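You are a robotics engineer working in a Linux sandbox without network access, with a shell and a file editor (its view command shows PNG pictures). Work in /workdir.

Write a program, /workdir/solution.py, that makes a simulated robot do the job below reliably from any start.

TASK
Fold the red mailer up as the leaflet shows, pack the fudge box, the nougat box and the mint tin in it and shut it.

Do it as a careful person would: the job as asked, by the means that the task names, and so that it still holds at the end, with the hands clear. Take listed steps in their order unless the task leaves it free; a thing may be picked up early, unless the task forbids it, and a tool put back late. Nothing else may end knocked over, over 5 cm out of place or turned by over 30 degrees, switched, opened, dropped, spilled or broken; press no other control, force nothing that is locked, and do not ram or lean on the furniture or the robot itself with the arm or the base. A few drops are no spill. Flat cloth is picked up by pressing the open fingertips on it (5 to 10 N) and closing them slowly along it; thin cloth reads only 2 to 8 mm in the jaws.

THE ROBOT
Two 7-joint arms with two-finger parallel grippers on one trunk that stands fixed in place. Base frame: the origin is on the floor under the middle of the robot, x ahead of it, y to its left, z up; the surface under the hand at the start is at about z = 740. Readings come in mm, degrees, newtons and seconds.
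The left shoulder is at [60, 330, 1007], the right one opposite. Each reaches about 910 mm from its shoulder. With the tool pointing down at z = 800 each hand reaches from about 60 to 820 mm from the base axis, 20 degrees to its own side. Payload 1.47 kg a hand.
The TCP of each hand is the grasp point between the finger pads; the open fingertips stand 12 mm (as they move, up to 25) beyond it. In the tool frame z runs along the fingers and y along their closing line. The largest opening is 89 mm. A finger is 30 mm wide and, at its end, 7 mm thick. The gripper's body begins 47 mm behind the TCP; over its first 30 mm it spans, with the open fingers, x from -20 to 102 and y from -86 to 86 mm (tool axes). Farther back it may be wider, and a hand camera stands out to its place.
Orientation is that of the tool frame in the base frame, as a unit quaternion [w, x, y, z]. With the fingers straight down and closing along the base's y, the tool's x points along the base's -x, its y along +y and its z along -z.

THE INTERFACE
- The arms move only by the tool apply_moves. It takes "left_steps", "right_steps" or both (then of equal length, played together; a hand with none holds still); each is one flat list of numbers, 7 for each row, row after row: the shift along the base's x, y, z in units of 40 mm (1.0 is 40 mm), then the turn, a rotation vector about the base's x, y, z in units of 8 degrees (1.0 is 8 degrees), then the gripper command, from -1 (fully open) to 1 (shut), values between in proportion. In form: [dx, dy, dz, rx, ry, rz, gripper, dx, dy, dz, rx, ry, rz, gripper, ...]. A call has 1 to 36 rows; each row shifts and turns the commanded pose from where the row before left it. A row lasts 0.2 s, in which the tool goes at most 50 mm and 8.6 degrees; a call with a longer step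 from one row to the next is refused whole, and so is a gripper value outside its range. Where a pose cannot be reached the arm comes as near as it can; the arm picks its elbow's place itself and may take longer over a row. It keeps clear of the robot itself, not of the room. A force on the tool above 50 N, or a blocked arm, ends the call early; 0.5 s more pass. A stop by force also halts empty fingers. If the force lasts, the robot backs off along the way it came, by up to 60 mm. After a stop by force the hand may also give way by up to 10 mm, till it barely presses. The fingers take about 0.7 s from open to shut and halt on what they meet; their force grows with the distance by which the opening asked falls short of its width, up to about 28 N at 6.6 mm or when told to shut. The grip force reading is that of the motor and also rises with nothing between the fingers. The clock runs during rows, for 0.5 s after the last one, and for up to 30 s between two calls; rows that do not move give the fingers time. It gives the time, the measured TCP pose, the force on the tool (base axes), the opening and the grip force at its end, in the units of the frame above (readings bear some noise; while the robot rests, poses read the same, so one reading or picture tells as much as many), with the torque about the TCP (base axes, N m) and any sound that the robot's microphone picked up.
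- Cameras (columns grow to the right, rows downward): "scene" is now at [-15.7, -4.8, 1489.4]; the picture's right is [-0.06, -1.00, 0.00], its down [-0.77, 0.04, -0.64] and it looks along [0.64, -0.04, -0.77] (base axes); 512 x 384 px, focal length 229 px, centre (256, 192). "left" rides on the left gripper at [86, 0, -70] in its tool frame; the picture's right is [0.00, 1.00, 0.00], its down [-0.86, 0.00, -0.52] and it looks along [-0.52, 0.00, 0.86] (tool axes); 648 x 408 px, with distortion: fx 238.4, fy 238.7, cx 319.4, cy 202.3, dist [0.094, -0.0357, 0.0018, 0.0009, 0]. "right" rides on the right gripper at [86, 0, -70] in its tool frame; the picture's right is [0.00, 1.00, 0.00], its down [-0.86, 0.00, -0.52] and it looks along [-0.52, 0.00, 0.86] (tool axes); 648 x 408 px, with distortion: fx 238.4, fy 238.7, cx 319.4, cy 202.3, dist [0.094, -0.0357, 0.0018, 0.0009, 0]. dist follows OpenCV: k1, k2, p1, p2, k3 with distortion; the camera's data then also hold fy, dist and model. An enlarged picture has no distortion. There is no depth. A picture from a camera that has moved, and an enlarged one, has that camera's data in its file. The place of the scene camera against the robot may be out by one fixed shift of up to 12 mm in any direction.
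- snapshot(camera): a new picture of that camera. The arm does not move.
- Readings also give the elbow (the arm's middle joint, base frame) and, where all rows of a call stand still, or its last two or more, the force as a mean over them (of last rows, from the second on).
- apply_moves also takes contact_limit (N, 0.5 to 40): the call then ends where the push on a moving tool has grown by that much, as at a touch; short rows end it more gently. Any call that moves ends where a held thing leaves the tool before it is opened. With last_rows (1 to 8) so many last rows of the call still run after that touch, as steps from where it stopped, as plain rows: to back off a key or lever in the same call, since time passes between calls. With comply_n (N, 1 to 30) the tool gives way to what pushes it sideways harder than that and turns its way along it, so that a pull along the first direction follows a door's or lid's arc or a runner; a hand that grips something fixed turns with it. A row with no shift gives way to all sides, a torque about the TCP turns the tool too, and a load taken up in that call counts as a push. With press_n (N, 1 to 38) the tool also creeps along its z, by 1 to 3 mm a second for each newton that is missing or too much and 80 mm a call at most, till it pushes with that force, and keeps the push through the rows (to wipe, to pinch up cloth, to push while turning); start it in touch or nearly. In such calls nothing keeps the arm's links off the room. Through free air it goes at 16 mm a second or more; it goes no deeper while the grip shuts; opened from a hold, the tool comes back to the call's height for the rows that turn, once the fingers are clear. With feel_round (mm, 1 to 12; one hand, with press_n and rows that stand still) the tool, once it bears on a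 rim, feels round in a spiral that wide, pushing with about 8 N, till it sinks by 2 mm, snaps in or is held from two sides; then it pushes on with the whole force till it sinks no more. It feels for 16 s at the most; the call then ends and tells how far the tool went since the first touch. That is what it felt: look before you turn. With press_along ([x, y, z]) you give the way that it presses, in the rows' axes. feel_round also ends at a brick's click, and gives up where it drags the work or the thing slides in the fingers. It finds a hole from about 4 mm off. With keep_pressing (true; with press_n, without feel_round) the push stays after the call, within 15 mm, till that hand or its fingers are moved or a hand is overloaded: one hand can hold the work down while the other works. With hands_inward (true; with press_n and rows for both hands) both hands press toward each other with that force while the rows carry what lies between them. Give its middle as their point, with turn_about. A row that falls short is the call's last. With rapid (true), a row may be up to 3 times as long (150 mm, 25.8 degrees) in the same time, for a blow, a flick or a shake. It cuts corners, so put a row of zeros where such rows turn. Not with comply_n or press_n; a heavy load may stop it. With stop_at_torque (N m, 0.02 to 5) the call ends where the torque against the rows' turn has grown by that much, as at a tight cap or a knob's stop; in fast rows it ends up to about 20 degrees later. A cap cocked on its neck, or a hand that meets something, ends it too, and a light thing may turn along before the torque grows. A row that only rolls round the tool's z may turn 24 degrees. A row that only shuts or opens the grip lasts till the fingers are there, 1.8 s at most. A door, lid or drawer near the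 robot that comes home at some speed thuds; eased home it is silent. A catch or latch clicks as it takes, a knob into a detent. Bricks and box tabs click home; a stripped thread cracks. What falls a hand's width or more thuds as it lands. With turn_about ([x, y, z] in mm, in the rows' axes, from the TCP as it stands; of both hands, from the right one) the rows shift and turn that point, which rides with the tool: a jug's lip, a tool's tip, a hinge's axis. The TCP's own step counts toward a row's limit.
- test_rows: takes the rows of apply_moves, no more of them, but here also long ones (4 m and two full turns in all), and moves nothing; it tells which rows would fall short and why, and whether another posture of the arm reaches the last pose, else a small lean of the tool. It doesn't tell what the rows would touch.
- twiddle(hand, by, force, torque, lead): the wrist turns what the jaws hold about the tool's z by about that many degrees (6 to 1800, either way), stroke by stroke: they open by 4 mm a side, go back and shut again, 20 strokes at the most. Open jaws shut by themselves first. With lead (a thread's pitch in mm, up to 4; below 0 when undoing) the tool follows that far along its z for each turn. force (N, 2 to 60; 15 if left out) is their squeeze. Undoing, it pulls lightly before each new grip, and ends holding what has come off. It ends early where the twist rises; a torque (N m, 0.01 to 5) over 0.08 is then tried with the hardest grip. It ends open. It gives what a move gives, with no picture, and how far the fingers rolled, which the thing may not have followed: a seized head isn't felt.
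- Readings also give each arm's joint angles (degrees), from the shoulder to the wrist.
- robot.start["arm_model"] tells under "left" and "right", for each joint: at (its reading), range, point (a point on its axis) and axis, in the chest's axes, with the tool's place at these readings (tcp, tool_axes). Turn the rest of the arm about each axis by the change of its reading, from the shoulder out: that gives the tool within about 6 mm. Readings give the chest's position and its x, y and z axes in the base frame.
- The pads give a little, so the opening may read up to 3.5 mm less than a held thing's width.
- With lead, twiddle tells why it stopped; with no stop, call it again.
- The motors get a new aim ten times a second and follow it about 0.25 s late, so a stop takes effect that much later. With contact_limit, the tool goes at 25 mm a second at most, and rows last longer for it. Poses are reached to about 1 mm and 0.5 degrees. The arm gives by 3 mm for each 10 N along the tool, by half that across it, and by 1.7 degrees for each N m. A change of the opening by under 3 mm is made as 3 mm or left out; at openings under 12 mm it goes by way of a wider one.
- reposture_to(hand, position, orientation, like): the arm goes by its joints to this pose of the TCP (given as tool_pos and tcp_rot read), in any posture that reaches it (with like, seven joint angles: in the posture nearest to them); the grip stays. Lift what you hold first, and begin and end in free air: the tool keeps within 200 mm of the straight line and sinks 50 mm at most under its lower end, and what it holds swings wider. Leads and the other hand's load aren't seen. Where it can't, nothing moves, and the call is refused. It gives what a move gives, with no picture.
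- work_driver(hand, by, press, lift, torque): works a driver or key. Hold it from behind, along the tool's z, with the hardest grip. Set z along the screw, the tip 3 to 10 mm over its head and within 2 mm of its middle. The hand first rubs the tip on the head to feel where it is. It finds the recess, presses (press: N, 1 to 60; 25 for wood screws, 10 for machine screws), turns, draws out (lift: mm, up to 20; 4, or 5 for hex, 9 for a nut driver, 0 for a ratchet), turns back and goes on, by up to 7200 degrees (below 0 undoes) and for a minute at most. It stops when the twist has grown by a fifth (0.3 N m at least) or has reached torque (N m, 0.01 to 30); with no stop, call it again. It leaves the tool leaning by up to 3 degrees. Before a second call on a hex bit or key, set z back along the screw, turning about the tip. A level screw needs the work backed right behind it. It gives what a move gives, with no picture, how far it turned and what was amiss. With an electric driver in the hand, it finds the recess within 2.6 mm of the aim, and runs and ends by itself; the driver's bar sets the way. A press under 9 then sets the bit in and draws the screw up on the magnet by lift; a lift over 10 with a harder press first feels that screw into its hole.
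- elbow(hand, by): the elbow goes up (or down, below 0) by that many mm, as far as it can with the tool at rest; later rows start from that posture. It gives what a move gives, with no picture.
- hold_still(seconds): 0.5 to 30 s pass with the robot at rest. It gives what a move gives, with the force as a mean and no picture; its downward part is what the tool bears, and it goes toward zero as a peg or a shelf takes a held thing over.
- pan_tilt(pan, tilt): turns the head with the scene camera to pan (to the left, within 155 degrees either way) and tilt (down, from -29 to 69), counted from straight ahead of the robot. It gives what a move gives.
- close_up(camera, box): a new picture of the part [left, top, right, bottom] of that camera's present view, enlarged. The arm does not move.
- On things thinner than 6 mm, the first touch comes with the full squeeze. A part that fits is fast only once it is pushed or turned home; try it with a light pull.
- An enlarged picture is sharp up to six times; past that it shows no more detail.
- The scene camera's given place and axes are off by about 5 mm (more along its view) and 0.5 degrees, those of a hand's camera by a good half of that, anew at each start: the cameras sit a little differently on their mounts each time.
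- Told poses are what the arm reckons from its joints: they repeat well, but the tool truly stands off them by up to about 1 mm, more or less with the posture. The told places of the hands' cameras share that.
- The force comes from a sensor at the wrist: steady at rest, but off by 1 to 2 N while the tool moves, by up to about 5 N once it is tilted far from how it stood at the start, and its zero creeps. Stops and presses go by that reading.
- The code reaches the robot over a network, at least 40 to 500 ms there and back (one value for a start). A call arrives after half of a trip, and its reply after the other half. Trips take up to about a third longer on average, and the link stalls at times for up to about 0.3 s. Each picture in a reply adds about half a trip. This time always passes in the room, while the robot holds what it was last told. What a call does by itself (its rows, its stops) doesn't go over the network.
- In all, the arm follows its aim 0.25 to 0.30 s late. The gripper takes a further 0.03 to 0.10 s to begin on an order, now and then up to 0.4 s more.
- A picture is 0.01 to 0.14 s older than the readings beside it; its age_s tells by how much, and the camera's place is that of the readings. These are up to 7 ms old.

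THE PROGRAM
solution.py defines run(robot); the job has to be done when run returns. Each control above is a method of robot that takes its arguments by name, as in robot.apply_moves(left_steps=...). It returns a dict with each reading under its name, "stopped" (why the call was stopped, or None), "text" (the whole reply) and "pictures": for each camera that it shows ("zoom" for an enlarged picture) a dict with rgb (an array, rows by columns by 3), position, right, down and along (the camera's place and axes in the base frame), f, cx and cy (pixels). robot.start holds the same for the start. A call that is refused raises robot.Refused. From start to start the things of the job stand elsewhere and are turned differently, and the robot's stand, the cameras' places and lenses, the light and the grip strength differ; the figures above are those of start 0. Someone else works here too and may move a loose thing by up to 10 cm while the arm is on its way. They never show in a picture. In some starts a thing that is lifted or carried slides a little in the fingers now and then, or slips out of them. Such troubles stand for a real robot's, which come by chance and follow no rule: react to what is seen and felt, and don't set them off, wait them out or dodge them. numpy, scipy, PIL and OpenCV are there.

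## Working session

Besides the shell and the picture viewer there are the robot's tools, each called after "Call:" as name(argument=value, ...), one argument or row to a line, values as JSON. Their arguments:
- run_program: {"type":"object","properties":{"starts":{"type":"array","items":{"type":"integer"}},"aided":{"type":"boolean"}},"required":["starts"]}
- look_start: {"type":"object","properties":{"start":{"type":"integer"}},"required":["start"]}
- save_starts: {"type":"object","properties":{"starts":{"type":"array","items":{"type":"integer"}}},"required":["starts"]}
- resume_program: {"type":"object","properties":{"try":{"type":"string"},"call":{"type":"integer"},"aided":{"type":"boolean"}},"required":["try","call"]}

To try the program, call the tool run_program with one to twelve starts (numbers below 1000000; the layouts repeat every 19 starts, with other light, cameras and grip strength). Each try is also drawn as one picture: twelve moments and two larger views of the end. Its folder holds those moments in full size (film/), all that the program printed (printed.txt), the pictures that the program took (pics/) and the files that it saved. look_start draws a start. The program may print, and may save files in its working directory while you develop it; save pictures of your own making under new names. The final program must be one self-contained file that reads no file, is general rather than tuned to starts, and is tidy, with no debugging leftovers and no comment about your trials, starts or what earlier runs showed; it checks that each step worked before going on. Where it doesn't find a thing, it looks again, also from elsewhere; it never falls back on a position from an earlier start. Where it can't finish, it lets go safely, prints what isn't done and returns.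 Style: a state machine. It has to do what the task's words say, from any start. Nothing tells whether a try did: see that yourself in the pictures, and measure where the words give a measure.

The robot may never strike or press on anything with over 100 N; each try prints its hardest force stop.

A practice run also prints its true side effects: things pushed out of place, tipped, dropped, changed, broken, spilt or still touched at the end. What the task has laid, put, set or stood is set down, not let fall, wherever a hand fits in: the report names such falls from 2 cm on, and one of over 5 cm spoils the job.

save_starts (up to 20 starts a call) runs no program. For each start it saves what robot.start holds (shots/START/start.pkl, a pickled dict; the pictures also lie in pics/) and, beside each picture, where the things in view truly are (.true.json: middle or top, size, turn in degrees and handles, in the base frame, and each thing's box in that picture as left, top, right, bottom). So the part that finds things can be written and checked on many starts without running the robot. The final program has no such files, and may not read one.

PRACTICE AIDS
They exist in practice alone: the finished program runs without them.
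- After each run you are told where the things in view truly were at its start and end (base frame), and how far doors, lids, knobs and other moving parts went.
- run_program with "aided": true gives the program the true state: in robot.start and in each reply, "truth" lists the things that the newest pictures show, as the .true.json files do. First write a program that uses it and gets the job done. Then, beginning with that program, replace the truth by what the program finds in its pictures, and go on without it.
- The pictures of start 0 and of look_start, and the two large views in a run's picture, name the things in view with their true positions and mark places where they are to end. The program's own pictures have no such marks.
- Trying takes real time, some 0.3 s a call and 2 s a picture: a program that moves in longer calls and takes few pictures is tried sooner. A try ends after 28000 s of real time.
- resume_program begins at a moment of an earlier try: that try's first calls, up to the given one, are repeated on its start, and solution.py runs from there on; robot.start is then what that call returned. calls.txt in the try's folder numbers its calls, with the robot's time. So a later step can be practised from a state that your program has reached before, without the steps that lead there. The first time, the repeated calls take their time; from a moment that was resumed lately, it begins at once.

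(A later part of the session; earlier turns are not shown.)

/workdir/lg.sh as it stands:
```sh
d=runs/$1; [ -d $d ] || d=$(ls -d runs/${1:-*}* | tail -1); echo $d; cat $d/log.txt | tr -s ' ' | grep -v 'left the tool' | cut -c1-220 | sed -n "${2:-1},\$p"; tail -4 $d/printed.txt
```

Call:
run_program(
  starts=[113,115,119,120,121,122,123,124],
  aided=true,
)

```text
start 113: the program ran to its end; ended at 695 s after 386 calls; force stops 1, the hardest at 56 N; side effects: none; picture: runs/055_start113/film.png
truly, at the start (base frame, mm): red mailer middle [518.0, 127.0, 741.0], turned -64.0 degrees; fudge box middle [493.0, -278.0, 750.0], turned -96.0 degrees; red mailer inside top [522.0, 128.0, 743.0], turned -64.0 degrees; nougat box middle [550.0, 366.0, 749.0], turned 1.0 degrees; mint tin middle [575.0, -259.0, 749.0], turned -102.0 degrees; red mailer left wall top middle [454.0, 262.0, 741.0], turned to -0.0 degrees (shut 90.0, open 0.0); red mailer left outer wall middle [468.0, 232.0, 741.0], turned to -0.0 degrees (shut 90.0, open 0.0); red mailer left inner wall middle [440.0, 290.0, 741.0], turned to -0.0 degrees (shut 90.0, open 0.0); red mailer left front ear middle [406.0, 189.0, 741.0], turned to -0.0 degrees (shut 90.0, open 0.0); red mailer left back ear middle [540.0, 253.0, 741.0], turned to 0.0 degrees (shut 90.0, open 0.0); red mailer right front ear middle [497.0, 0.0, 741.0], turned to -0.0 degrees (shut 90.0, open 0.0); red mailer left lid wing middle [610.0, 279.0, 741.0], turned to 0.0 degrees (shut 90.0, open 0.0); red mailer front wall middle [451.0, 94.0, 741.0], turned to 0.0 degrees (shut 90.0, open 0.0); red mailer back wall middle [587.0, 159.0, 741.0], turned to -0.0 degrees (shut 90.0, open 0.0); red mailer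 right inner wall middle [597.0, -37.0, 741.0], turned to -0.0 degrees (shut 90.0, open 0.0); red mailer right wall top middle [583.0, -9.0, 741.0], turned to -0.0 degrees (shut 90.0, open 0.0)
truly, at the end (base frame, mm): red mailer middle [397.0, -145.0, 741.0], turned -140.0 degrees; fudge box middle [385.0, -155.0, 753.0], turned -53.0 degrees; red mailer inside top [400.0, -148.0, 743.0], turned -140.0 degrees; mint tin middle [575.0, -259.0, 749.0], turned -102.0 degrees; red mailer left lid wing middle [488.0, -111.0, 845.0], turned to -47.8 degrees (shut 90.0, open 0.0); red mailer right lid wing middle [335.0, -223.0, 836.0], turned to -0.4 degrees (shut 90.0, open 0.0); red mailer tuck flap middle [384.0, -129.0, 894.0], turned to 0.8 degrees (shut 90.0, open 0.0); red mailer right wall top middle [332.0, -200.0, 799.0], turned to 95.0 degrees (shut 90.0, open 0.0); red mailer left wall top middle [462.0, -90.0, 799.0], turned to 94.0 degrees (shut 90.0, open 0.0); red mailer right outer wall middle [330.0, -202.0, 771.0], turned to 89.6 degrees (shut 90.0, open 0.0); red mailer left outer wall middle [465.0, -87.0, 771.0], turned to 89.5 degrees (shut 90.0, open 0.0); red mailer left inner wall middle [459.0, -92.0, 771.0], turned to 85.2 degrees (shut 90.0, open 0.0); red mailer lid middle [410.0, -160.0, 836.0], turned to 33.8 degrees (shut 90.0, open 0.0); red mailer left front ear middle [445.0, -70.0, 769.0], turned to 89.4 degrees (shut 90.0, open 0.0); red mailer back wall middle [427.0, -180.0, 771.0], turned to 91.2 degrees (shut 90.0, open 0.0); red mailer front wall middle [367.0, -109.0, 770.0], turned to 90.6 degrees (shut 90.0, open 0.0)
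truly, parts that move: red mailer left wall top turns from 90 (shut) to 0 (open) degrees: -0 at the start, -0 to 99.5 on the way, 94 at the end; red mailer left outer wall turns from 90 (shut) to 0 (open) degrees: -0 at the start, -0 to 90.4 on the way, 89.5 at the end; red mailer left inner wall turns from 90 (shut) to 0 (open) degrees: -0 at the start, -0.1 to 109.5 on the way, 85.2 at the end; red mailer left front ear turns from 90 (shut) to 0 (open) degrees: -0 at the start, -0.5 to 150.9 on the way, 89.4 at the end; red mailer left back ear turns from 90 (shut) to 0 (open) degrees: 0 at the start, -29.5 to 143.6 on the way, 89.4 at the end; red mailer right front ear turns from 90 (shut) to 0 (open) degrees: -0 at the start, -0.5 to 152.7 on the way, 89.4 at the end; red mailer left lid wing turns from 90 (shut) to 0 (open) degrees: 0 at the start, -48.1 to 3.2 on the way, -47.8 at the end; red mailer front wall turns from 90 (shut) to 0 (open) degrees: 0 at the start, 0 to 134.4 on the way, 90.6 at the end
pack: the fingers met nothing to press on
pack: the fingers met nothing to press on
pack: the fingers met nothing to press on
pack: the fingers met nothing to press on
pack: the fingers met nothing to press on
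pack: the fingers met nothing to press on
pack: the fingers met nothing to press on
pack: the fingers met nothing to press on
pack: the fingers met nothing to press on
pack: an arm was stopped: stopped in row 15 (right hand): the force on the tool passed its limit at 56 N (the readings are from after the stop); the commanded pose is now the measured one
pack: the fudge box is not where it was
pack: a pose is out of reach
Not done: pack and all that follows. The mailer is not shut.

start 115: the program ran to its end; ended at 716 s after 399 calls; force stops 0; side effects: none; picture: runs/055_start115/film.png
truly, at the start (base frame, mm): red mailer middle [399.0, 102.0, 741.0], turned -100.0 degrees; fudge box middle [413.0, -302.0, 750.0], turned -68.0 degrees; red mailer inside top [402.0, 102.0, 743.0], turned -100.0 degrees; nougat box middle [461.0, 348.0, 749.0], turned 115.0 degrees; mint tin middle [484.0, -297.0, 749.0], turned -87.0 degrees; red mailer right inner wall middle [367.0, -76.0, 741.0], turned to -0.0 degrees (shut 90.0, open 0.0); red mailer right wall top middle [372.0, -45.0, 741.0], turned to -0.0 degrees (shut 90.0, open 0.0); red mailer right back ear middle [453.0, -14.0, 741.0], turned to 0.0 degrees (shut 90.0, open 0.0); red mailer right outer wall middle [378.0, -13.0, 741.0], turned to -0.0 degrees (shut 90.0, open 0.0); red mailer right lid wing middle [528.0, -20.0, 741.0], turned to 0.0 degrees (shut 90.0, open 0.0); red mailer right front ear middle [307.0, 12.0, 741.0], turned to -0.0 degrees (shut 90.0, open 0.0); red mailer back wall middle [473.0, 89.0, 741.0], turned to -0.0 degrees (shut 90.0, open 0.0); red mailer left outer wall middle [419.0, 218.0, 741.0], turned to -0.0 degrees (shut 90.0, open 0.0); red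 mailer left wall top middle [425.0, 250.0, 741.0], turned to -0.0 degrees (shut 90.0, open 0.0); red mailer lid middle [546.0, 76.0, 741.0], turned to -0.0 degrees (shut 90.0, open 0.0); red mailer left front ear middle [344.0, 219.0, 741.0], turned to -0.0 degrees (shut 90.0, open 0.0)
truly, at the end (base frame, mm): red mailer middle [334.0, -266.0, 741.0], turned -120.0 degrees; fudge box middle [325.0, -286.0, 753.0], turned -31.0 degrees; red mailer inside top [337.0, -268.0, 743.0], turned -120.0 degrees; nougat box middle [461.0, 348.0, 749.0], turned 115.0 degrees; mint tin middle [484.0, -297.0, 749.0], turned -87.0 degrees; red mailer tuck flap middle [374.0, -289.0, 915.0], turned to 1.2 degrees (shut 90.0, open 0.0); red mailer right lid wing middle [326.0, -374.0, 844.0], turned to -0.9 degrees (shut 90.0, open 0.0); red mailer left lid wing middle [423.0, -205.0, 844.0], turned to 1.2 degrees (shut 90.0, open 0.0); red mailer lid middle [374.0, -290.0, 844.0], turned to 0.1 degrees (shut 90.0, open 0.0); red mailer left wall top middle [376.0, -192.0, 799.0], turned to 94.1 degrees (shut 90.0, open 0.0); red mailer right wall top middle [291.0, -340.0, 799.0], turned to 94.0 degrees (shut 90.0, open 0.0); red mailer left outer wall middle [378.0, -190.0, 771.0], turned to 89.5 degrees (shut 90.0, open 0.0); red mailer right back ear middle [314.0, -353.0, 769.0], turned to 89.4 degrees (shut 90.0, open 0.0); red mailer back wall middle [374.0, -289.0, 771.0], turned to 89.8 degrees (shut 90.0, open 0.0); red mailer right outer wall middle [290.0, -343.0, 771.0], turned to 89.5 degrees (shut 90.0, open 0.0); red mailer right inner wall middle [293.0, -337.0, 771.0], turned to 85.2 degrees (shut 90.0, open 0.0)
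truly, parts that move: red mailer right inner wall turns from 90 (shut) to 0 (open) degrees: -0 at the start, -0 to 108.1 on the way, 85.2 at the end; red mailer right wall top turns from 90 (shut) to 0 (open) degrees: -0 at the start, -0.4 to 99.1 on the way, 94 at the end; red mailer right back ear turns from 90 (shut) to 0 (open) degrees: 0 at the start, -44.9 to 153.6 on the way, 89.4 at the end; red mailer right outer wall turns from 90 (shut) to 0 (open) degrees: -0 at the start, -0 to 90.5 on the way, 89.5 at the end; red mailer right lid wing turns from 90 (shut) to 0 (open) degrees: 0 at the start, -5 to 0.1 on the way, -0.9 at the end; red mailer right front ear turns from 90 (shut) to 0 (open) degrees: -0 at the start, -4.6 to 147.3 on the way, 89.4 at the end; red mailer back wall turns from 90 (shut) to 0 (open) degrees: -0 at the start, -1 to 151.5 on the way, 89.8 at the end; red mailer left outer wall turns from 90 (shut) to 0 (open) degrees: -0 at the start, -0 to 90.5 on the way, 89.5 at the end
pack: the fudge box is not in the jaws
pack: the fingers met nothing to press on
pack: the fingers met nothing to press on
pack: the fingers met nothing to press on
pack: the fingers met nothing to press on
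pack: the fingers met nothing to press on
pack: the fingers met nothing to press on
pack: the fingers met nothing to press on
pack: the fingers met nothing to press on
pack: the fingers met nothing to press on
pack: the fingers met nothing to press on
pack: the fingers met nothing to press on
Not done: pack and all that follows. The mailer is not shut.

start 119: the program ran to its end; ended at 732 s after 418 calls; force stops 0; side effects: none; picture: runs/055_start119/film.png
truly, at the start (base frame, mm): red mailer middle [591.0, -35.0, 741.0], turned -94.0 degrees; fudge box middle [580.0, -343.0, 750.0], turned -88.0 degrees; red mailer inside top [595.0, -35.0, 743.0], turned -94.0 degrees; nougat box middle [678.0, 312.0, 749.0], turned -101.0 degrees; mint tin middle [700.0, -335.0, 749.0], turned -85.0 degrees; red mailer right front ear middle [509.0, -134.0, 741.0], turned to -0.0 degrees (shut 90.0, open 0.0); red mailer right inner wall middle [577.0, -216.0, 741.0], turned to -0.0 degrees (shut 90.0, open 0.0); red mailer right wall top middle [579.0, -184.0, 741.0], turned to -0.0 degrees (shut 90.0, open 0.0); red mailer left front ear middle [525.0, 76.0, 741.0], turned to -0.0 degrees (shut 90.0, open 0.0); red mailer right outer wall middle [582.0, -152.0, 741.0], turned to -0.0 degrees (shut 90.0, open 0.0); red mailer front wall middle [516.0, -29.0, 741.0], turned to 0.0 degrees (shut 90.0, open 0.0); red mailer left outer wall middle [600.0, 82.0, 741.0], turned to -0.0 degrees (shut 90.0, open 0.0); red mailer left wall top middle [603.0, 115.0, 741.0], turned to -0.0 degrees (shut 90.0, open 0.0); red mailer left inner wall middle [605.0, 146.0, 741.0], turned to -0.0 degrees (shut 90.0, open 0.0); red mailer right back ear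 middle [656.0, -145.0, 741.0], turned to 0.0 degrees (shut 90.0, open 0.0); red mailer back wall middle [666.0, -41.0, 741.0], turned to -0.0 degrees (shut 90.0, open 0.0)
truly, at the end (base frame, mm): red mailer middle [514.0, -58.0, 741.0], turned -107.0 degrees; fudge box middle [506.0, -99.0, 753.0], turned -18.0 degrees; red mailer inside top [518.0, -59.0, 743.0], turned -107.0 degrees; nougat box middle [524.0, -28.0, 752.0], turned 164.0 degrees; mint tin middle [700.0, -335.0, 749.0], turned -85.0 degrees; red mailer right lid wing middle [530.0, -165.0, 844.0], turned to 1.3 degrees (shut 90.0, open 0.0); red mailer left lid wing middle [587.0, 22.0, 844.0], turned to 0.6 degrees (shut 90.0, open 0.0); red mailer tuck flap middle [558.0, -72.0, 915.0], turned to 1.2 degrees (shut 90.0, open 0.0); red mailer left wall top middle [539.0, 23.0, 799.0], turned to 93.9 degrees (shut 90.0, open 0.0); red mailer right wall top middle [489.0, -140.0, 799.0], turned to 94.1 degrees (shut 90.0, open 0.0); red mailer left front ear middle [514.0, 31.0, 769.0], turned to 89.4 degrees (shut 90.0, open 0.0); red mailer left outer wall middle [540.0, 26.0, 771.0], turned to 89.5 degrees (shut 90.0, open 0.0); red mailer left inner wall middle [538.0, 20.0, 771.0], turned to 85.4 degrees (shut 90.0, open 0.0); red mailer right outer wall middle [488.0, -143.0, 771.0], turned to 89.5 degrees (shut 90.0, open 0.0); red mailer lid middle [559.0, -72.0, 844.0], turned to -0.0 degrees (shut 90.0, open 0.0); red mailer right inner wall middle [490.0, -136.0, 771.0], turned to 85.2 degrees (shut 90.0, open 0.0)
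truly, parts that move: red mailer right front ear turns from 90 (shut) to 0 (open) degrees: -0 at the start, -0.9 to 151.1 on the way, 89.4 at the end; red mailer right inner wall turns from 90 (shut) to 0 (open) degrees: -0 at the start, -0 to 108.2 on the way, 85.2 at the end; red mailer right wall top turns from 90 (shut) to 0 (open) degrees: -0 at the start, -0.3 to 97.4 on the way, 94.1 at the end; red mailer left front ear turns from 90 (shut) to 0 (open) degrees: -0 at the start, -0.9 to 151 on the way, 89.4 at the end; red mailer right outer wall turns from 90 (shut) to 0 (open) degrees: -0 at the start, -0 to 90.5 on the way, 89.5 at the end; red mailer front wall turns from 90 (shut) to 0 (open) degrees: 0 at the start, 0 to 134.7 on the way, 90 at the end; red mailer left outer wall turns from 90 (shut) to 0 (open) degrees: -0 at the start, -0 to 90.5 on the way, 89.5 at the end; red mailer left wall top turns from 90 (shut) to 0 (open) degrees: -0 at the start, -0 to 98.4 on the way, 93.9 at the end
pack: the fingers met nothing to press on
pack: the fingers met nothing to press on
pack: the fingers met nothing to press on
pack: the fingers met nothing to press on
pack: the fingers met nothing to press on
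pack: the fingers met nothing to press on
pack: the fingers met nothing to press on
pack: the fingers met nothing to press on
pack: the fingers met nothing to press on
pack: the fingers met nothing to press on
pack: the fingers met nothing to press on
Not done: pack and all that follows. The mailer is not shut.

start 120: the program ran to its end; ended at 707 s after 407 calls; force stops 0; side effects: none; picture: runs/055_start120/film.png
truly, at the start (base frame, mm): red mailer middle [401.0, 128.0, 741.0], turned -112.0 degrees; fudge box middle [401.0, -189.0, 750.0], turned -92.0 degrees; red mailer inside top [405.0, 126.0, 743.0], turned -112.0 degrees; nougat box middle [439.0, 406.0, 749.0], turned -97.0 degrees; mint tin middle [473.0, -203.0, 749.0], turned -75.0 degrees; red mailer right inner wall middle [334.0, -40.0, 741.0], turned to -0.0 degrees (shut 90.0, open 0.0); red mailer right wall top middle [345.0, -11.0, 741.0], turned to -0.0 degrees (shut 90.0, open 0.0); red mailer right back ear middle [431.0, 3.0, 741.0], turned to 0.0 degrees (shut 90.0, open 0.0); red mailer right outer wall middle [357.0, 19.0, 741.0], turned to -0.0 degrees (shut 90.0, open 0.0); red mailer right lid wing middle [503.0, -19.0, 741.0], turned to 0.0 degrees (shut 90.0, open 0.0); red mailer right front ear middle [294.0, 58.0, 741.0], turned to -0.0 degrees (shut 90.0, open 0.0); red mailer back wall middle [472.0, 100.0, 741.0], turned to -0.0 degrees (shut 90.0, open 0.0); red mailer lid middle [540.0, 72.0, 741.0], turned to -0.0 degrees (shut 90.0, open 0.0); red mailer front wall middle [332.0, 156.0, 741.0], turned to 0.0 degrees (shut 90.0, open 0.0); red mailer tuck flap middle [605.0, 46.0, 741.0], turned to -0.0 degrees (shut 90.0, open 0.0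)
truly, at the end (base frame, mm): red mailer middle [336.0, -199.0, 741.0], turned -122.0 degrees; fudge box middle [316.0, -226.0, 753.0], turned -31.0 degrees; red mailer inside top [339.0, -201.0, 743.0], turned -122.0 degrees; nougat box middle [439.0, 423.0, 749.0], turned -95.0 degrees; mint tin middle [473.0, -203.0, 749.0], turned -75.0 degrees; red mailer tuck flap middle [375.0, -223.0, 915.0], turned to 1.2 degrees (shut 90.0, open 0.0); red mailer right lid wing middle [324.0, -307.0, 844.0], turned to 0.0 degrees (shut 90.0, open 0.0); red mailer left lid wing middle [427.0, -140.0, 844.0], turned to 1.0 degrees (shut 90.0, open 0.0); red mailer lid middle [376.0, -224.0, 844.0], turned to 0.3 degrees (shut 90.0, open 0.0); red mailer left wall top middle [381.0, -127.0, 799.0], turned to 94.1 degrees (shut 90.0, open 0.0); red mailer right wall top middle [291.0, -272.0, 799.0], turned to 92.1 degrees (shut 90.0, open 0.0); red mailer left outer wall middle [382.0, -124.0, 771.0], turned to 89.5 degrees (shut 90.0, open 0.0); red mailer right back ear middle [314.0, -286.0, 769.0], turned to 89.4 degrees (shut 90.0, open 0.0); red mailer left inner wall middle [379.0, -130.0, 771.0], turned to 85.2 degrees (shut 90.0, open 0.0); red mailer back wall middle [376.0, -224.0, 771.0], turned to 89.7 degrees (shut 90.0, open 0.0); red mailer right outer wall middle [290.0, -275.0, 771.0], turned to 89.5 degrees (shut 90.0, open 0.0)
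truly, parts that move: red mailer right inner wall turns from 90 (shut) to 0 (open) degrees: -0 at the start, -0 to 108.8 on the way, 87.1 at the end; red mailer right wall top turns from 90 (shut) to 0 (open) degrees: -0 at the start, -0.3 to 98.8 on the way, 92.1 at the end; red mailer right back ear turns from 90 (shut) to 0 (open) degrees: 0 at the start, -27.8 to 151.3 on the way, 89.4 at the end; red mailer right outer wall turns from 90 (shut) to 0 (open) degrees: -0 at the start, -0 to 90.4 on the way, 89.5 at the end; red mailer right lid wing turns from 90 (shut) to 0 (open) degrees: 0 at the start, 0 to 0 on the way, 0 at the end; red mailer right front ear turns from 90 (shut) to 0 (open) degrees: -0 at the start, -2.7 to 147.2 on the way, 89.4 at the end; red mailer back wall turns from 90 (shut) to 0 (open) degrees: -0 at the start, -1 to 148.2 on the way, 89.7 at the end; red mailer lid turns from 90 (shut) to 0 (open) degrees: -0 at the start, -0 to 7.9 on the way, 0.3 at the end
pack: the fingers met nothing to press on
pack: the fingers met nothing to press on
pack: the fingers met nothing to press on
pack: the fingers met nothing to press on
pack: the fingers met nothing to press on
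pack: the fingers met nothing to press on
pack: the fingers met nothing to press on
pack: the fingers met nothing to press on
pack: the fingers met nothing to press on
pack: the fingers met nothing to press on
pack: the fingers met nothing to press on
pack: the fingers met nothing to press on
Not done: pack and all that follows. The mailer is not shut.

start 121: the program ran to its end; ended at 824 s after 411 calls; force stops 0; side effects: none; picture: runs/055_start121/film.png
truly, at the start (base frame, mm): red mailer middle [529.0, 65.0, 741.0], turned -79.0 degrees; fudge box middle [484.0, -205.0, 750.0], turned -111.0 degrees; red mailer inside top [533.0, 66.0, 743.0], turned -79.0 degrees; nougat box middle [534.0, 370.0, 749.0], turned 127.0 degrees; mint tin middle [576.0, -227.0, 749.0], turned -102.0 degrees; red mailer left front ear middle [436.0, 155.0, 741.0], turned to -0.0 degrees (shut 90.0, open 0.0); red mailer left wall top middle [501.0, 213.0, 741.0], turned to -0.0 degrees (shut 90.0, open 0.0); red mailer left inner wall middle [495.0, 244.0, 741.0], turned to -0.0 degrees (shut 90.0, open 0.0); red mailer left outer wall middle [507.0, 181.0, 741.0], turned to -0.0 degrees (shut 90.0, open 0.0); red mailer right front ear middle [476.0, -52.0, 741.0], turned to -0.0 degrees (shut 90.0, open 0.0); red mailer front wall middle [455.0, 51.0, 741.0], turned to 0.0 degrees (shut 90.0, open 0.0); red mailer left back ear middle [582.0, 182.0, 741.0], turned to 0.0 degrees (shut 90.0, open 0.0); red mailer right wall top middle [557.0, -82.0, 741.0], turned to -0.0 degrees (shut 90.0, open 0.0); red mailer right inner wall middle [563.0, -113.0, 741.0], turned to -0.0 degrees (shut 90.0, open 0.0); red mailer right outer wall middle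 [551.0, -50.0, 741.0], turned to -0.0 degrees (shut 90.0, open 0.0); red mailer back wall middle [603.0, 80.0, 741.0], turned to -0.0 degrees (shut 90.0, open 0.0)
truly, at the end (base frame, mm): red mailer middle [394.0, -165.0, 741.0], turned -132.0 degrees; fudge box middle [387.0, -164.0, 753.0], turned -45.0 degrees; red mailer inside top [397.0, -168.0, 743.0], turned -132.0 degrees; nougat box middle [534.0, 370.0, 749.0], turned 127.0 degrees; mint tin middle [576.0, -227.0, 749.0], turned -102.0 degrees; red mailer left lid wing middle [470.0, -110.0, 839.0], turned to -47.2 degrees (shut 90.0, open 0.0); red mailer right lid wing middle [338.0, -246.0, 830.0], turned to -11.1 degrees (shut 90.0, open 0.0); red mailer right wall top middle [337.0, -228.0, 799.0], turned to 95.0 degrees (shut 90.0, open 0.0); red mailer left wall top middle [451.0, -102.0, 799.0], turned to 94.0 degrees (shut 90.0, open 0.0); red mailer tuck flap middle [360.0, -134.0, 869.0], turned to -0.4 degrees (shut 90.0, open 0.0); red mailer right outer wall middle [335.0, -231.0, 771.0], turned to 89.5 degrees (shut 90.0, open 0.0); red mailer left outer wall middle [454.0, -99.0, 771.0], turned to 89.5 degrees (shut 90.0, open 0.0); red mailer left inner wall middle [449.0, -105.0, 771.0], turned to 85.3 degrees (shut 90.0, open 0.0); red mailer lid middle [401.0, -171.0, 827.0], turned to 51.8 degrees (shut 90.0, open 0.0); red mailer back wall middle [429.0, -196.0, 771.0], turned to 91.1 degrees (shut 90.0, open 0.0); red mailer front wall middle [360.0, -134.0, 770.0], turned to 90.8 degrees (shut 90.0, open 0.0)
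truly, parts that move: red mailer left front ear turns from 90 (shut) to 0 (open) degrees: -0 at the start, -2.6 to 150.5 on the way, 89.4 at the end; red mailer left wall top turns from 90 (shut) to 0 (open) degrees: -0 at the start, -0 to 98.6 on the way, 94 at the end; red mailer left inner wall turns from 90 (shut) to 0 (open) degrees: -0 at the start, -0 to 107.9 on the way, 85.3 at the end; red mailer left outer wall turns from 90 (shut) to 0 (open) degrees: -0 at the start, -0 to 90.4 on the way, 89.5 at the end; red mailer right front ear turns from 90 (shut) to 0 (open) degrees: -0 at the start, -2.6 to 148.9 on the way, 89.4 at the end; red mailer front wall turns from 90 (shut) to 0 (open) degrees: 0 at the start, 0 to 135.8 on the way, 90.8 at the end; red mailer left back ear turns from 90 (shut) to 0 (open) degrees: 0 at the start, -34 to 146.5 on the way, 89.4 at the end; red mailer right wall top turns from 90 (shut) to 0 (open) degrees: -0 at the start, -0.3 to 99.4 on the way, 95 at the end
pack: the fingers met nothing to press on
pack: the fingers met nothing to press on
pack: the fingers met nothing to press on
pack: the fingers met nothing to press on
pack: the fingers met nothing to press on
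pack: the fingers met nothing to press on
pack: the fingers met nothing to press on
pack: the fingers met nothing to press on
pack: the fingers met nothing to press on
pack: the fudge box is not in the mailer
pack: a pose is out of reach
pack: a pose is out of reach
Not done: pack and all that follows. The mailer is not shut.

start 122: the program ran to its end; ended at 857 s after 397 calls; force stops 0; side effects: none; picture: runs/055_start122/film.png
truly, at the start (base frame, mm): red mailer middle [439.0, 17.0, 741.0], turned -86.0 degrees; fudge box middle [455.0, -304.0, 750.0], turned -104.0 degrees; red mailer inside top [443.0, 17.0, 743.0], turned -86.0 degrees; nougat box middle [525.0, 245.0, 749.0], turned -11.0 degrees; mint tin middle [522.0, -293.0, 749.0], turned -88.0 degrees; red mailer left front ear middle [358.0, 116.0, 741.0], turned to -0.0 degrees (shut 90.0, open 0.0); red mailer left outer wall middle [430.0, 134.0, 741.0], turned to -0.0 degrees (shut 90.0, open 0.0); red mailer left wall top middle [428.0, 167.0, 741.0], turned to -0.0 degrees (shut 90.0, open 0.0); red mailer front wall middle [364.0, 11.0, 741.0], turned to 0.0 degrees (shut 90.0, open 0.0); red mailer left inner wall middle [426.0, 198.0, 741.0], turned to -0.0 degrees (shut 90.0, open 0.0); red mailer left back ear middle [505.0, 127.0, 741.0], turned to 0.0 degrees (shut 90.0, open 0.0); red mailer right inner wall middle [453.0, -164.0, 741.0], turned to -0.0 degrees (shut 90.0, open 0.0); red mailer right wall top middle [451.0, -132.0, 741.0], turned to -0.0 degrees (shut 90.0, open 0.0); red mailer back wall middle [515.0, 23.0, 741.0], turned to -0.0 degrees (shut 90.0, open 0.0); red mailer right front ear middle [374.0, -93.0, 741.0], turned to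 -0.0 degrees (shut 90.0, open 0.0); red mailer right outer wall middle [448.0, -100.0, 741.0], turned to -0.0 degrees (shut 90.0, open 0.0)
truly, at the end (base frame, mm): red mailer middle [357.0, -302.0, 741.0], turned -136.0 degrees; fudge box middle [347.0, -317.0, 753.0], turned -48.0 degrees; red mailer inside top [360.0, -305.0, 743.0], turned -136.0 degrees; mint tin middle [522.0, -293.0, 749.0], turned -88.0 degrees; red mailer left lid wing middle [436.0, -252.0, 838.0], turned to -45.2 degrees (shut 90.0, open 0.0); red mailer right lid wing middle [295.0, -378.0, 829.0], turned to -11.4 degrees (shut 90.0, open 0.0); red mailer left wall top middle [418.0, -243.0, 799.0], turned to 93.7 degrees (shut 90.0, open 0.0); red mailer right wall top middle [295.0, -361.0, 799.0], turned to 95.0 degrees (shut 90.0, open 0.0); red mailer tuck flap middle [325.0, -269.0, 868.0], turned to -1.3 degrees (shut 90.0, open 0.0); red mailer left outer wall middle [421.0, -241.0, 771.0], turned to 89.5 degrees (shut 90.0, open 0.0); red mailer left inner wall middle [416.0, -246.0, 771.0], turned to 85.6 degrees (shut 90.0, open 0.0); red mailer lid middle [364.0, -309.0, 826.0], turned to 53.4 degrees (shut 90.0, open 0.0); red mailer right outer wall middle [293.0, -363.0, 771.0], turned to 89.5 degrees (shut 90.0, open 0.0); red mailer right inner wall middle [298.0, -358.0, 771.0], turned to 84.2 degrees (shut 90.0, open 0.0); red mailer back wall middle [389.0, -335.0, 771.0], turned to 90.3 degrees (shut 90.0, open 0.0); red mailer front wall middle [325.0, -269.0, 770.0], turned to 90.9 degrees (shut 90.0, open 0.0)
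truly, parts that move: red mailer left front ear turns from 90 (shut) to 0 (open) degrees: -0 at the start, -1.2 to 150.6 on the way, 89.4 at the end; red mailer left outer wall turns from 90 (shut) to 0 (open) degrees: -0 at the start, -0.1 to 90.5 on the way, 89.5 at the end; red mailer left wall top turns from 90 (shut) to 0 (open) degrees: -0 at the start, -0.3 to 99.1 on the way, 93.7 at the end; red mailer front wall turns from 90 (shut) to 0 (open) degrees: 0 at the start, 0 to 134.9 on the way, 90.9 at the end; red mailer left inner wall turns from 90 (shut) to 0 (open) degrees: -0 at the start, -0 to 109.1 on the way, 85.6 at the end; red mailer left back ear turns from 90 (shut) to 0 (open) degrees: 0 at the start, -32.5 to 148.7 on the way, 89.4 at the end; red mailer right inner wall turns from 90 (shut) to 0 (open) degrees: -0 at the start, -0.1 to 108.2 on the way, 84.2 at the end; red mailer right wall top turns from 90 (shut) to 0 (open) degrees: -0 at the start, -0 to 98 on the way, 95 at the end
pack: the fingers met nothing to press on
pack: the fingers met nothing to press on
pack: the fingers met nothing to press on
pack: the fingers met nothing to press on
pack: the fingers met nothing to press on
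pack: the fingers met nothing to press on
pack: the fingers met nothing to press on
pack: the fingers met nothing to press on
pack: the fingers met nothing to press on
pack: the fingers met nothing to press on
pack: the fudge box is not in the mailer
pack: a pose is out of reach
drawing back: a pose is out of reach
Not done: pack and all that follows. The mailer is not shut.

start 123: the program ran to its end; ended at 878 s after 419 calls; force stops 1, the hardest at 53 N; side effects: none; picture: runs/055_start123/film.png
truly, at the start (base frame, mm): red mailer middle [544.0, 131.0, 741.0], turned -73.0 degrees; fudge box middle [481.0, -186.0, 750.0], turned -91.0 degrees; red mailer inside top [548.0, 132.0, 743.0], turned -73.0 degrees; nougat box middle [580.0, 400.0, 749.0], turned -35.0 degrees; mint tin middle [604.0, -176.0, 749.0], turned -75.0 degrees; red mailer left front ear middle [442.0, 209.0, 741.0], turned to -0.0 degrees (shut 90.0, open 0.0); red mailer left inner wall middle [490.0, 304.0, 741.0], turned to -0.0 degrees (shut 90.0, open 0.0); red mailer left wall top middle [499.0, 274.0, 741.0], turned to -0.0 degrees (shut 90.0, open 0.0); red mailer right front ear middle [505.0, 9.0, 741.0], turned to -0.0 degrees (shut 90.0, open 0.0); red mailer left outer wall middle [509.0, 243.0, 741.0], turned to -0.0 degrees (shut 90.0, open 0.0); red mailer front wall middle [472.0, 109.0, 741.0], turned to 0.0 degrees (shut 90.0, open 0.0); red mailer right wall top middle [589.0, -12.0, 741.0], turned to -0.0 degrees (shut 90.0, open 0.0); red mailer right inner wall middle [599.0, -42.0, 741.0], turned to -0.0 degrees (shut 90.0, open 0.0); red mailer right outer wall middle [579.0, 19.0, 741.0], turned to -0.0 degrees (shut 90.0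, open 0.0); red mailer left back ear middle [583.0, 254.0, 741.0], turned to 0.0 degrees (shut 90.0, open 0.0); red mailer back wall middle [616.0, 154.0, 741.0], turned to -0.0 degrees (shut 90.0, open 0.0)
truly, at the end (base frame, mm): red mailer middle [403.0, -90.0, 741.0], turned -136.0 degrees; fudge box middle [392.0, -104.0, 753.0], turned -47.0 degrees; red mailer inside top [406.0, -92.0, 743.0], turned -136.0 degrees; nougat box middle [580.0, 400.0, 749.0], turned -35.0 degrees; mint tin middle [604.0, -176.0, 749.0], turned -75.0 degrees; red mailer tuck flap middle [376.0, -62.0, 874.0], turned to -26.7 degrees (shut 90.0, open 0.0); red mailer lid middle [409.0, -96.0, 826.0], turned to 53.9 degrees (shut 90.0, open 0.0); red mailer right lid wing middle [341.0, -166.0, 829.0], turned to -11.0 degrees (shut 90.0, open 0.0); red mailer left lid wing middle [482.0, -40.0, 838.0], turned to -46.9 degrees (shut 90.0, open 0.0); red mailer right wall top middle [341.0, -148.0, 799.0], turned to 95.0 degrees (shut 90.0, open 0.0); red mailer left wall top middle [464.0, -31.0, 799.0], turned to 93.7 degrees (shut 90.0, open 0.0); red mailer front wall middle [371.0, -56.0, 770.0], turned to 90.2 degrees (shut 90.0, open 0.0); red mailer back wall middle [435.0, -123.0, 771.0], turned to 90.4 degrees (shut 90.0, open 0.0); red mailer right inner wall middle [344.0, -146.0, 771.0], turned to 84.3 degrees (shut 90.0, open 0.0); red mailer right outer wall middle [339.0, -151.0, 771.0], turned to 89.5 degrees (shut 90.0, open 0.0); red mailer left inner wall middle [462.0, -33.0, 771.0], turned to 85.5 degrees (shut 90.0, open 0.0)
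truly, parts that move: red mailer left front ear turns from 90 (shut) to 0 (open) degrees: -0 at the start, -3.5 to 150.4 on the way, 89.4 at the end; red mailer left inner wall turns from 90 (shut) to 0 (open) degrees: -0 at the start, -0 to 109.6 on the way, 85.5 at the end; red mailer left wall top turns from 90 (shut) to 0 (open) degrees: -0 at the start, -0 to 99.5 on the way, 93.7 at the end; red mailer right front ear turns from 90 (shut) to 0 (open) degrees: -0 at the start, -3.5 to 150.6 on the way, 89.4 at the end; red mailer left outer wall turns from 90 (shut) to 0 (open) degrees: -0 at the start, -0 to 90.4 on the way, 89.5 at the end; red mailer front wall turns from 90 (shut) to 0 (open) degrees: 0 at the start, 0 to 136.3 on the way, 90.2 at the end; red mailer right wall top turns from 90 (shut) to 0 (open) degrees: -0 at the start, -0.2 to 97.1 on the way, 95 at the end; red mailer right inner wall turns from 90 (shut) to 0 (open) degrees: -0 at the start, -0 to 109.9 on the way, 84.3 at the end
pack: the fudge box is not in the jaws
pack: the fingers met nothing to press on
pack: the fingers met nothing to press on
pack: the fingers met nothing to press on
pack: the fingers met nothing to press on
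pack: the fingers met nothing to press on
pack: the fingers met nothing to press on
pack: the fingers met nothing to press on
pack: the fingers met nothing to press on
pack: the fingers met nothing to press on
pack: an arm was stopped: stopped in row 4 (right hand): the force on the tool passed its limit at 53 N (the readings are from after the stop); the commanded pose is now the measured one
pack: the fudge box is not where it was
Not done: pack and all that follows. The mailer is not shut.

start 124: the program ran to its end; ended at 818 s after 413 calls; force stops 0; side effects: none; picture: runs/055_start124/film.png
truly, at the start (base frame, mm): red mailer middle [569.0, 166.0, 741.0], turned -64.0 degrees; fudge box middle [525.0, -186.0, 750.0], turned -83.0 degrees; red mailer inside top [573.0, 168.0, 743.0], turned -64.0 degrees; nougat box middle [571.0, 409.0, 749.0], turned -44.0 degrees; mint tin middle [631.0, -201.0, 749.0], turned -87.0 degrees; red mailer left back ear middle [590.0, 293.0, 741.0], turned to 0.0 degrees (shut 90.0, open 0.0); red mailer left inner wall middle [491.0, 330.0, 741.0], turned to -0.0 degrees (shut 90.0, open 0.0); red mailer left wall top middle [504.0, 301.0, 741.0], turned to -0.0 degrees (shut 90.0, open 0.0); red mailer left outer wall middle [518.0, 272.0, 741.0], turned to -0.0 degrees (shut 90.0, open 0.0); red mailer left lid wing middle [661.0, 319.0, 741.0], turned to 0.0 degrees (shut 90.0, open 0.0); red mailer right front ear middle [548.0, 40.0, 741.0], turned to -0.0 degrees (shut 90.0, open 0.0); red mailer left front ear middle [457.0, 229.0, 741.0], turned to -0.0 degrees (shut 90.0, open 0.0); red mailer right inner wall middle [647.0, 3.0, 741.0], turned to -0.0 degrees (shut 90.0, open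 0.0); red mailer right wall top middle [634.0, 31.0, 741.0], turned to -0.0 degrees (shut 90.0, open 0.0); red mailer back wall middle [637.0, 199.0, 741.0], turned to -0.0 degrees (shut 90.0, open 0.0); red mailer right outer wall middle [620.0, 60.0, 741.0], turned to -0.0 degrees (shut 90.0, open 0.0)
truly, at the end (base frame, mm): red mailer middle [484.0, 106.0, 741.0], turned -90.0 degrees; fudge box middle [487.0, 63.0, 753.0], turned -1.0 degrees; red mailer inside top [488.0, 106.0, 743.0], turned -90.0 degrees; nougat box middle [487.0, 149.0, 752.0], turned 179.0 degrees; mint tin middle [488.0, 107.0, 752.0], turned 0.0 degrees; red mailer right lid wing middle [530.0, 8.0, 844.0], turned to 0.1 degrees (shut 90.0, open 0.0); red mailer left lid wing middle [531.0, 204.0, 844.0], turned to 0.9 degrees (shut 90.0, open 0.0); red mailer right wall top middle [483.0, 21.0, 799.0], turned to 93.5 degrees (shut 90.0, open 0.0); red mailer left wall top middle [484.0, 192.0, 799.0], turned to 93.5 degrees (shut 90.0, open 0.0); red mailer left front ear middle [458.0, 192.0, 769.0], turned to 89.4 degrees (shut 90.0, open 0.0); red mailer left outer wall middle [484.0, 195.0, 771.0], turned to 89.5 degrees (shut 90.0, open 0.0); red mailer right front ear middle [457.0, 21.0, 769.0], turned to 89.4 degrees (shut 90.0, open 0.0); red mailer right outer wall middle [483.0, 18.0, 771.0], turned to 89.5 degrees (shut 90.0, open 0.0); red mailer left inner wall middle [484.0, 188.0, 771.0], turned to 85.8 degrees (shut 90.0, open 0.0); red mailer right inner wall middle [483.0, 25.0, 771.0], turned to 85.8 degrees (shut 90.0, open 0.0); red mailer right back ear middle [510.0, 21.0, 769.0], turned to 89.4 degrees (shut 90.0, open 0.0)
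truly, parts that move: red mailer left back ear turns from 90 (shut) to 0 (open) degrees: 0 at the start, -24.6 to 148.7 on the way, 89.4 at the end; red mailer left inner wall turns from 90 (shut) to 0 (open) degrees: -0 at the start, -0 to 109.3 on the way, 85.8 at the end; red mailer left wall top turns from 90 (shut) to 0 (open) degrees: -0 at the start, -0 to 98.6 on the way, 93.5 at the end; red mailer left outer wall turns from 90 (shut) to 0 (open) degrees: -0 at the start, -0 to 90.5 on the way, 89.5 at the end; red mailer left lid wing turns from 90 (shut) to 0 (open) degrees: 0 at the start, -0.9 to 1 on the way, 0.9 at the end; red mailer right front ear turns from 90 (shut) to 0 (open) degrees: -0 at the start, -3.5 to 149.6 on the way, 89.4 at the end; red mailer left front ear turns from 90 (shut) to 0 (open) degrees: -0 at the start, -3.5 to 149.9 on the way, 89.4 at the end; red mailer right inner wall turns from 90 (shut) to 0 (open) degrees: -0 at the start, -0 to 109.7 on the way, 85.8 at the end
pack: the fudge box is not in the jaws
pack: the fudge box is not in the jaws
pack: the nougat box is not in the jaws
pack: the mint tin is not in the jaws
```

```bash
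cd /workdir && for s in 113 119 124; do echo "=== $s"; bash lg.sh 055_start$s | awk '/pack/{p=1} p' | head -40 | cut -c1-200; done; grep -h LIFT runs/055_*/log.txt | cut -c1-160
```

```text
=== 113
== #242 pack t=465
#245 look (439,32,-0.5) sh=0.92 err(-0.4,1.9,-0.5) bw=88 lid=2 | lwt~90/94 liw~90/85 rfe~85/89 0.5s
#245 item fudge box False [493.0, -278.0, 750.0]
#247 item fudge box True (492,-276,84) err(-1.2,1.9,-0.1) z=750.0 tilt=0
#251 carry right touch False grip 6.8 39.2 tip [ 56.9 300.7 36.9]
SKEW [-5.7 16.2 0. ]
#253 look (438,32,-0.5) sh=0.97 err(-0.8,1.9,-0.5) | lwt~90/94 liw~90/85 rfe~85/89 0.1s
#255 look (438,32,-0.5) sh=0.94 err(-0.6,2.0,-0.5) | lwt~90/94 rfe~85/89 0.1s
#257 look (438,32,-0.5) sh=0.95 err(-0.6,2.0,-0.5) | lwt~90/94 rfe~85/89 0.1s
#259 look (438,32,-0.5) sh=0.74 err(-0.8,1.9,-0.5) | lwt~90/94 liw~90/85 0.1s
#260 carry right touch False grip 6.6 39.2 tip [-11.2 24.3 82.3]
#262 carry right touch False grip 6.4 39.2 tip [-9.6 24.1 14.3]
#266 drift right [0.3 0.6 1.3] [ 0.1 0.2 -0.1]
#268 look (439,32,-0.5) sh=0.87 err(-0.3,2.0,-0.5) bw=88 lid=2/-0 | lwt~90/94 liw~90/85 rfe~85/89 0.3s
#268 item fudge box True (436,10,-1) err(-1.8,2.2,0.6) z=753.0 tilt=0
#268 room fudge box False [-39.6 35. -42.4 -1.3]
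#271 press left [ 0. -1.4 -0.5]
#271 FAIL Trouble('the fingers met nothing to press on')
== #275 pack t=517
#278 look (434,6,-3.0) sh=0.90 err(-1.4,2.4,0.0) bw=88 lid=1/-0 | lwt~90/94 rfe~85/89 0.4s
#278 item fudge box True (431,-15,-4) err(-1.3,1.9,-0.4) z=753.0 tilt=0
#278 room fudge box False [-39.3 35.6 -42.5 -0.7]
#281 press left [-0.2 -1.6 -0.3]
#281 FAIL Trouble('the fingers met nothing to press on')
== #285 pack t=532
#288 look (429,-18,-5.2) sh=0.88 err(-1.4,1.6,-0.2) bw=89 lid=1/-0 | lwt~90/94 rfe~85/89 0.5s
#288 item fudge box True (425,-39,-6) err(-1.1,1.6,-0.4) z=753.0 tilt=0
#288 room fudge box False [-39.2 35.6 -42. -0.5]
#291 press left [ 0.4 -1.2 -0.3]
#291 FAIL Trouble('the fingers met nothing to press on')
== #295 pack t=549
#298 look (422,-44,-7.5) sh=0.74 err(-0.9,1.5,0.5) bw=89 lid=1/-0 | lwt~90/94 rfe~85/89 0.3s
#298 item fudge box True (418,-64,-9) err(-1.2,1.9,0.4) z=753.0 tilt=0
#298 room fudge box False [-39. 35.8 -41.7 -0.3]
#301 press left [-0.1 -1.5 -0.6]
#301 FAIL Trouble('the fingers met nothing to press on')
== #305 pack t=565
#308 look (415,-68,-10.1) sh=0.68 err(-1.4,2.0,-0.1) bw=89 lid=1/0 | lwt~90/94 rfe~85/89 0.3s
#308 item fudge box True (411,-88,-12) err(-0.5,2.6,-1.0) z=753.0 tilt=0
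#308 room fudge box False [-38.1 37.2 -42.1 0.4]
=== 119
== #241 pack t=455
#244 look (523,-4,-0.8) sh=0.80 err(-0.7,0.3,0.2) bw=89 lid=2 | lfe~83/89 liw~90/85 rfe~84/89 rwt~90/94 riw~90/85 0.4s
#244 item fudge box False [580.0, -343.0, 750.0]
#246 item fudge box True (580,-343,-88) err(-0.3,-0.5,-0.2) z=750.0 tilt=0
#250 carry right touch False grip 7.6 39.4 tip [ 61.7 331.8 37.3]
SKEW [-5.4 9.5 0. ]
#252 look (523,-5,-0.7) sh=0.81 err(-0.6,-0.5,0.3) | liw~90/85 rfe~84/89 rwt~90/94 riw~90/85 0.1s
#254 look (523,-4,-0.7) sh=0.80 err(-0.7,-0.4,0.3) | rfe~84/89 rwt~90/94 riw~90/85 0.1s
#256 look (523,-5,-0.7) sh=0.81 err(-0.7,-0.5,0.3) | rfe~84/89 rwt~90/94 riw~90/85 0.1s
#258 look (523,-4,-0.8) sh=0.64 err(-0.7,-0.2,0.2) | liw~90/85 rwt~90/94 riw~90/85 0.1s
#259 carry right touch False grip 7.9 39.4 tip [-9.9 31.3 82.3]
#261 carry right touch False grip 7.1 39.4 tip [-8.5 31.2 14.1]
#265 drift right [ 0.7 -0.1 1.1] [-0. 0.1 0.2]
#267 look (523,-4,-0.8) sh=0.83 err(-0.9,0.2,0.2) bw=89 lid=2 | lfe~83/89 liw~90/85 rfe~84/89 rwt~90/94 riw~90/85 0.4s
#267 item fudge box True (519,-36,-1) err(-0.6,-1.2,0.3) z=753.0 tilt=0
#267 room fudge box False [-40.3 33.8 -52.5 -12.4]
#270 press left [ 0.5 -0.9 0.5]
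#270 FAIL Trouble('the fingers met nothing to press on')
== #274 pack t=504
#277 look (518,-29,-3.3) sh=0.69 err(-0.6,0.6,-0.3) bw=89 lid=2/0 | lfe~83/89 rfe~84/89 rwt~90/94 riw~90/85 0.4s
#277 item fudge box True (514,-62,-3) err(-1.2,-0.9,0.7) z=753.0 tilt=0
#277 room fudge box False [-39.7 34.3 -52.7 -12.6]
#280 press left [ 0.9 -1.1 0.6]
#280 FAIL Trouble('the fingers met nothing to press on')
== #284 pack t=520
#285 drift left [-0.9 -2. 0.5] [-0.2 0.3 0.1]
#287 look (513,-55,-5.7) sh=0.70 err(-1.4,0.2,0.3) bw=89 lid=2/0 | lfe~83/89 liw~90/85 rwt~90/94 riw~90/85 0.3s
#287 item fudge box True (507,-87,-6) err(-0.7,-1.9,-0.0) z=753.0 tilt=0
#287 room fudge box False [-39.1 35. -52.7 -12.4]
#290 press left [ 0.4 -1. 0.1]
#290 FAIL Trouble('the fingers met nothing to press on')
== #294 pack t=537
#297 look (506,-78,-8.3) sh=0.85 err(-1.6,0.7,-0.3) bw=89 lid=2/0 | lfe~83/89 rwt~90/94 riw~90/85 0.3s
#297 item fudge box True (499,-110,-8) err(-0.9,-1.4,0.6) z=753.0 tilt=0
#297 room fudge box False [-39.6 34.5 -52.9 -12.6]
#300 press left [ 0.3 -1. 0.4]
#300 FAIL Trouble('the fingers met nothing to press on')
== #304 pack t=553
#305 drift left [-0.1 0.8 -1.1] [-0.2 -0.3 0.3]
#307 look (499,-101,-10.9) sh=0.86 err(-0.9,0.8,0.1) bw=89 lid=2/0 | lfe~83/89 rwt~90/94 riw~90/85 0.3s
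=== 124
== #251 pack t=534
#254 look (487,105,0.1) sh=0.76 err(2.7,-0.7,0.1) bw=90 lid=0 | lfe~83/89 liw~90/86 rfe~84/89 rbe~84/89 riw~90/86 0.3s
#254 item fudge box False [525.0, -186.0, 750.0]
#256 item fudge box True (526,-187,-83) err(1.2,-0.7,-0.2) z=750.0 tilt=0
#260 carry right touch False grip 5.5 39.6 tip [ 38.2 284.8 36.6]
SKEW [-3.8 13.1 0. ]
FOOL [ 6.2 68.1]
#262 carry right touch None grip 0.1 37.2 tip [-32.9 294.9 41.5]
#262 FAIL Trouble('the fudge box is not in the jaws')
== #266 pack t=560
#270 look (489,143,-2.3) sh=0.24 err(4.7,36.8,-2.3) bw=90/89 lid=4/1 | rfe~84/89 rbe~84/89 riw~90/86 0.3s
#270 look (485,106,-0.1) sh=0.74 err(1.3,0.3,-0.1) bw=89/89 lid=1/1 | rfe~84/89 rbe~84/89 riw~90/86 0.3s
#270 item fudge box False [488.0, -152.0, 750.0]
#272 item fudge box True (488,-153,-50) err(0.5,-0.6,-0.1) z=750.0 tilt=0
#274 item fudge box True (490,-153,-50) err(1.6,-1.3,-0.1) z=750.0 tilt=0
#278 carry right touch False grip 7.1 39.1 tip [ 0.2 254.7 37. ]
#280 look (486,104,-0.1) sh=0.75 err(2.1,-2.1,-0.1) | liw~90/86 rfe~84/89 rbe~84/89 riw~90/86 0.1s
#282 look (486,104,-0.1) sh=0.79 err(2.0,-2.0,-0.1) | rfe~84/89 rbe~84/89 riw~90/86 0.1s
#284 carry right touch None grip 0.0 36.5 tip [-29.5 168.2 92.7]
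#284 FAIL Trouble('the fudge box is not in the jaws')
== #288 pack t=594
#291 look (486,106,-0.1) sh=0.78 err(1.5,-0.3,-0.1) bw=89 lid=1 | lfe~83/89 liw~90/86 rfe~84/89 rbe~84/89 riw~90/86 0.3s
#291 item fudge box False [455.0, -72.0, 750.0]
#293 item fudge box True (456,-72,0) err(0.9,0.2,0.2) z=750.0 tilt=0
#295 item fudge box True (456,-72,0) err(1.2,0.2,0.2) z=750.0 tilt=0
== #300 pack t=623
#304 look (486,105,-0.1) sh=0.83 err(2.0,-0.5,-0.1) bw=90 lid=1 | lfe~83/89 liw~90/86 rfe~84/89 rbe~84/89 riw~90/86 0.3s
#304 item fudge box False [456.0, -175.0, 750.0]
#306 item fudge box True (457,-175,-0) err(1.1,0.1,-0.2) z=750.0 tilt=0
#310 carry right touch False grip 7.0 39.6 tip [-36. 281.7 36.5]
#312 look (487,104,-0.2) sh=0.82 err(2.6,-1.6,-0.2) | liw~90/86 rfe~84/89 rbe~84/89 riw~90/86 0.1s
#314 look (486,104,-0.1) sh=0.82 err(2.4,-1.6,-0.1) | rfe~84/89 rbe~84/89 riw~90/86 0.1s
#316 look (486,104,-0.1) sh=0.81 err(2.5,-1.7,-0.1) | rfe~84/89 rbe~84/89 riw~90/86 0.1s
#318 look (486,105,-0.2) sh=0.68 err(2.3,-1.4,-0.2) | rfe~84/89 rbe~84/89 riw~90/86 0.1s
#319 carry right touch False grip 6.8 39.6 tip [-7.4 42.9 81.7]
#321 carry right touch False grip 6.5 39.1 tip [-5.1 43.1 13.2]
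#325 drift right [-2.3 -1.2 -0.3] [ 0.3 0.1 -0.2]
#327 look (486,105,0.1) sh=0.74 err(2.3,-1.6,0.1) bw=90 lid=0 | lfe~83/89 liw~90/86 rfe~84/89 rbe~84/89 riw~90/86 0.5s
#327 item fudge box True (489,60,-1) err(2.0,-3.1,0.1) z=753.0 tilt=0
#327 room fudge box True [-34.8 39.9 -66.2 -25. ]
#75 LIFT tip_onto 25.1 [('tuck flap', 803.0), ('right inner wall', 747.0)]
#164 LIFT raise_side 25.3 [('right inner wall', 778.0), ('left inner wall', 742.0)]
#208 LIFT raise_side 25.3 [('right inner wall', 773.0), ('left inner wall', 780.0)]
#69 LIFT tip_onto 24.8 [('tuck flap', 807.0), ('right inner wall', 748.0)]
#169 LIFT raise_side 25.0 [('right inner wall', 778.0), ('left inner wall', 742.0)]
#213 LIFT raise_side 25.0 [('right inner wall', 774.0), ('left inner wall', 780.0)]
#76 LIFT tip_onto 25.4 [('tuck flap', 808.0), ('right inner wall', 747.0)]
#163 LIFT raise_side 24.7 [('right inner wall', 778.0), ('left inner wall', 742.0)]
#207 LIFT raise_side 25.0 [('right inner wall', 773.0), ('left inner wall', 778.0)]
#84 LIFT tip_onto 24.9 [('tuck flap', 806.0), ('right inner wall', 747.0)]
#184 LIFT raise_side 25.0 [('right inner wall', 777.0)]
#227 LIFT raise_side 25.0 [('right inner wall', 774.0), ('left inner wall', 778.0)]
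#76 LIFT tip_onto 25.3 [('tuck flap', 821.0), ('right inner wall', 748.0)]
#175 LIFT raise_side 25.2 [('right inner wall', 778.0), ('left inner wall', 742.0)]
#219 LIFT raise_side 24.8 [('right inner wall', 773.0), ('left inner wall', 779.0)]
#70 LIFT tip_onto 24.8 [('tuck flap', 813.0), ('left inner wall', 748.0)]
#169 LIFT raise_side 24.8 [('right inner wall', 775.0)]
#212 LIFT raise_side 24.5 [('right inner wall', 774.0), ('left inner wall', 780.0)]
#84 LIFT tip_onto 21.4 [('tuck flap', 820.0), ('right inner wall', 749.0)]
#184 LIFT raise_side 21.4 [('right inner wall', 778.0), ('left inner wall', 742.0)]
#227 LIFT raise_side 21.3 [('right inner wall', 773.0), ('left inner wall', 780.0)]
#86 LIFT tip_onto 24.8 [('tuck flap', 807.0), ('right inner wall', 748.0)]
#174 LIFT raise_side 25.1 [('right inner wall', 777.0), ('left inner wall', 742.0)]
#217 LIFT raise_side 25.3 [('right inner wall', 773.0), ('left inner wall', 779.0)]
```

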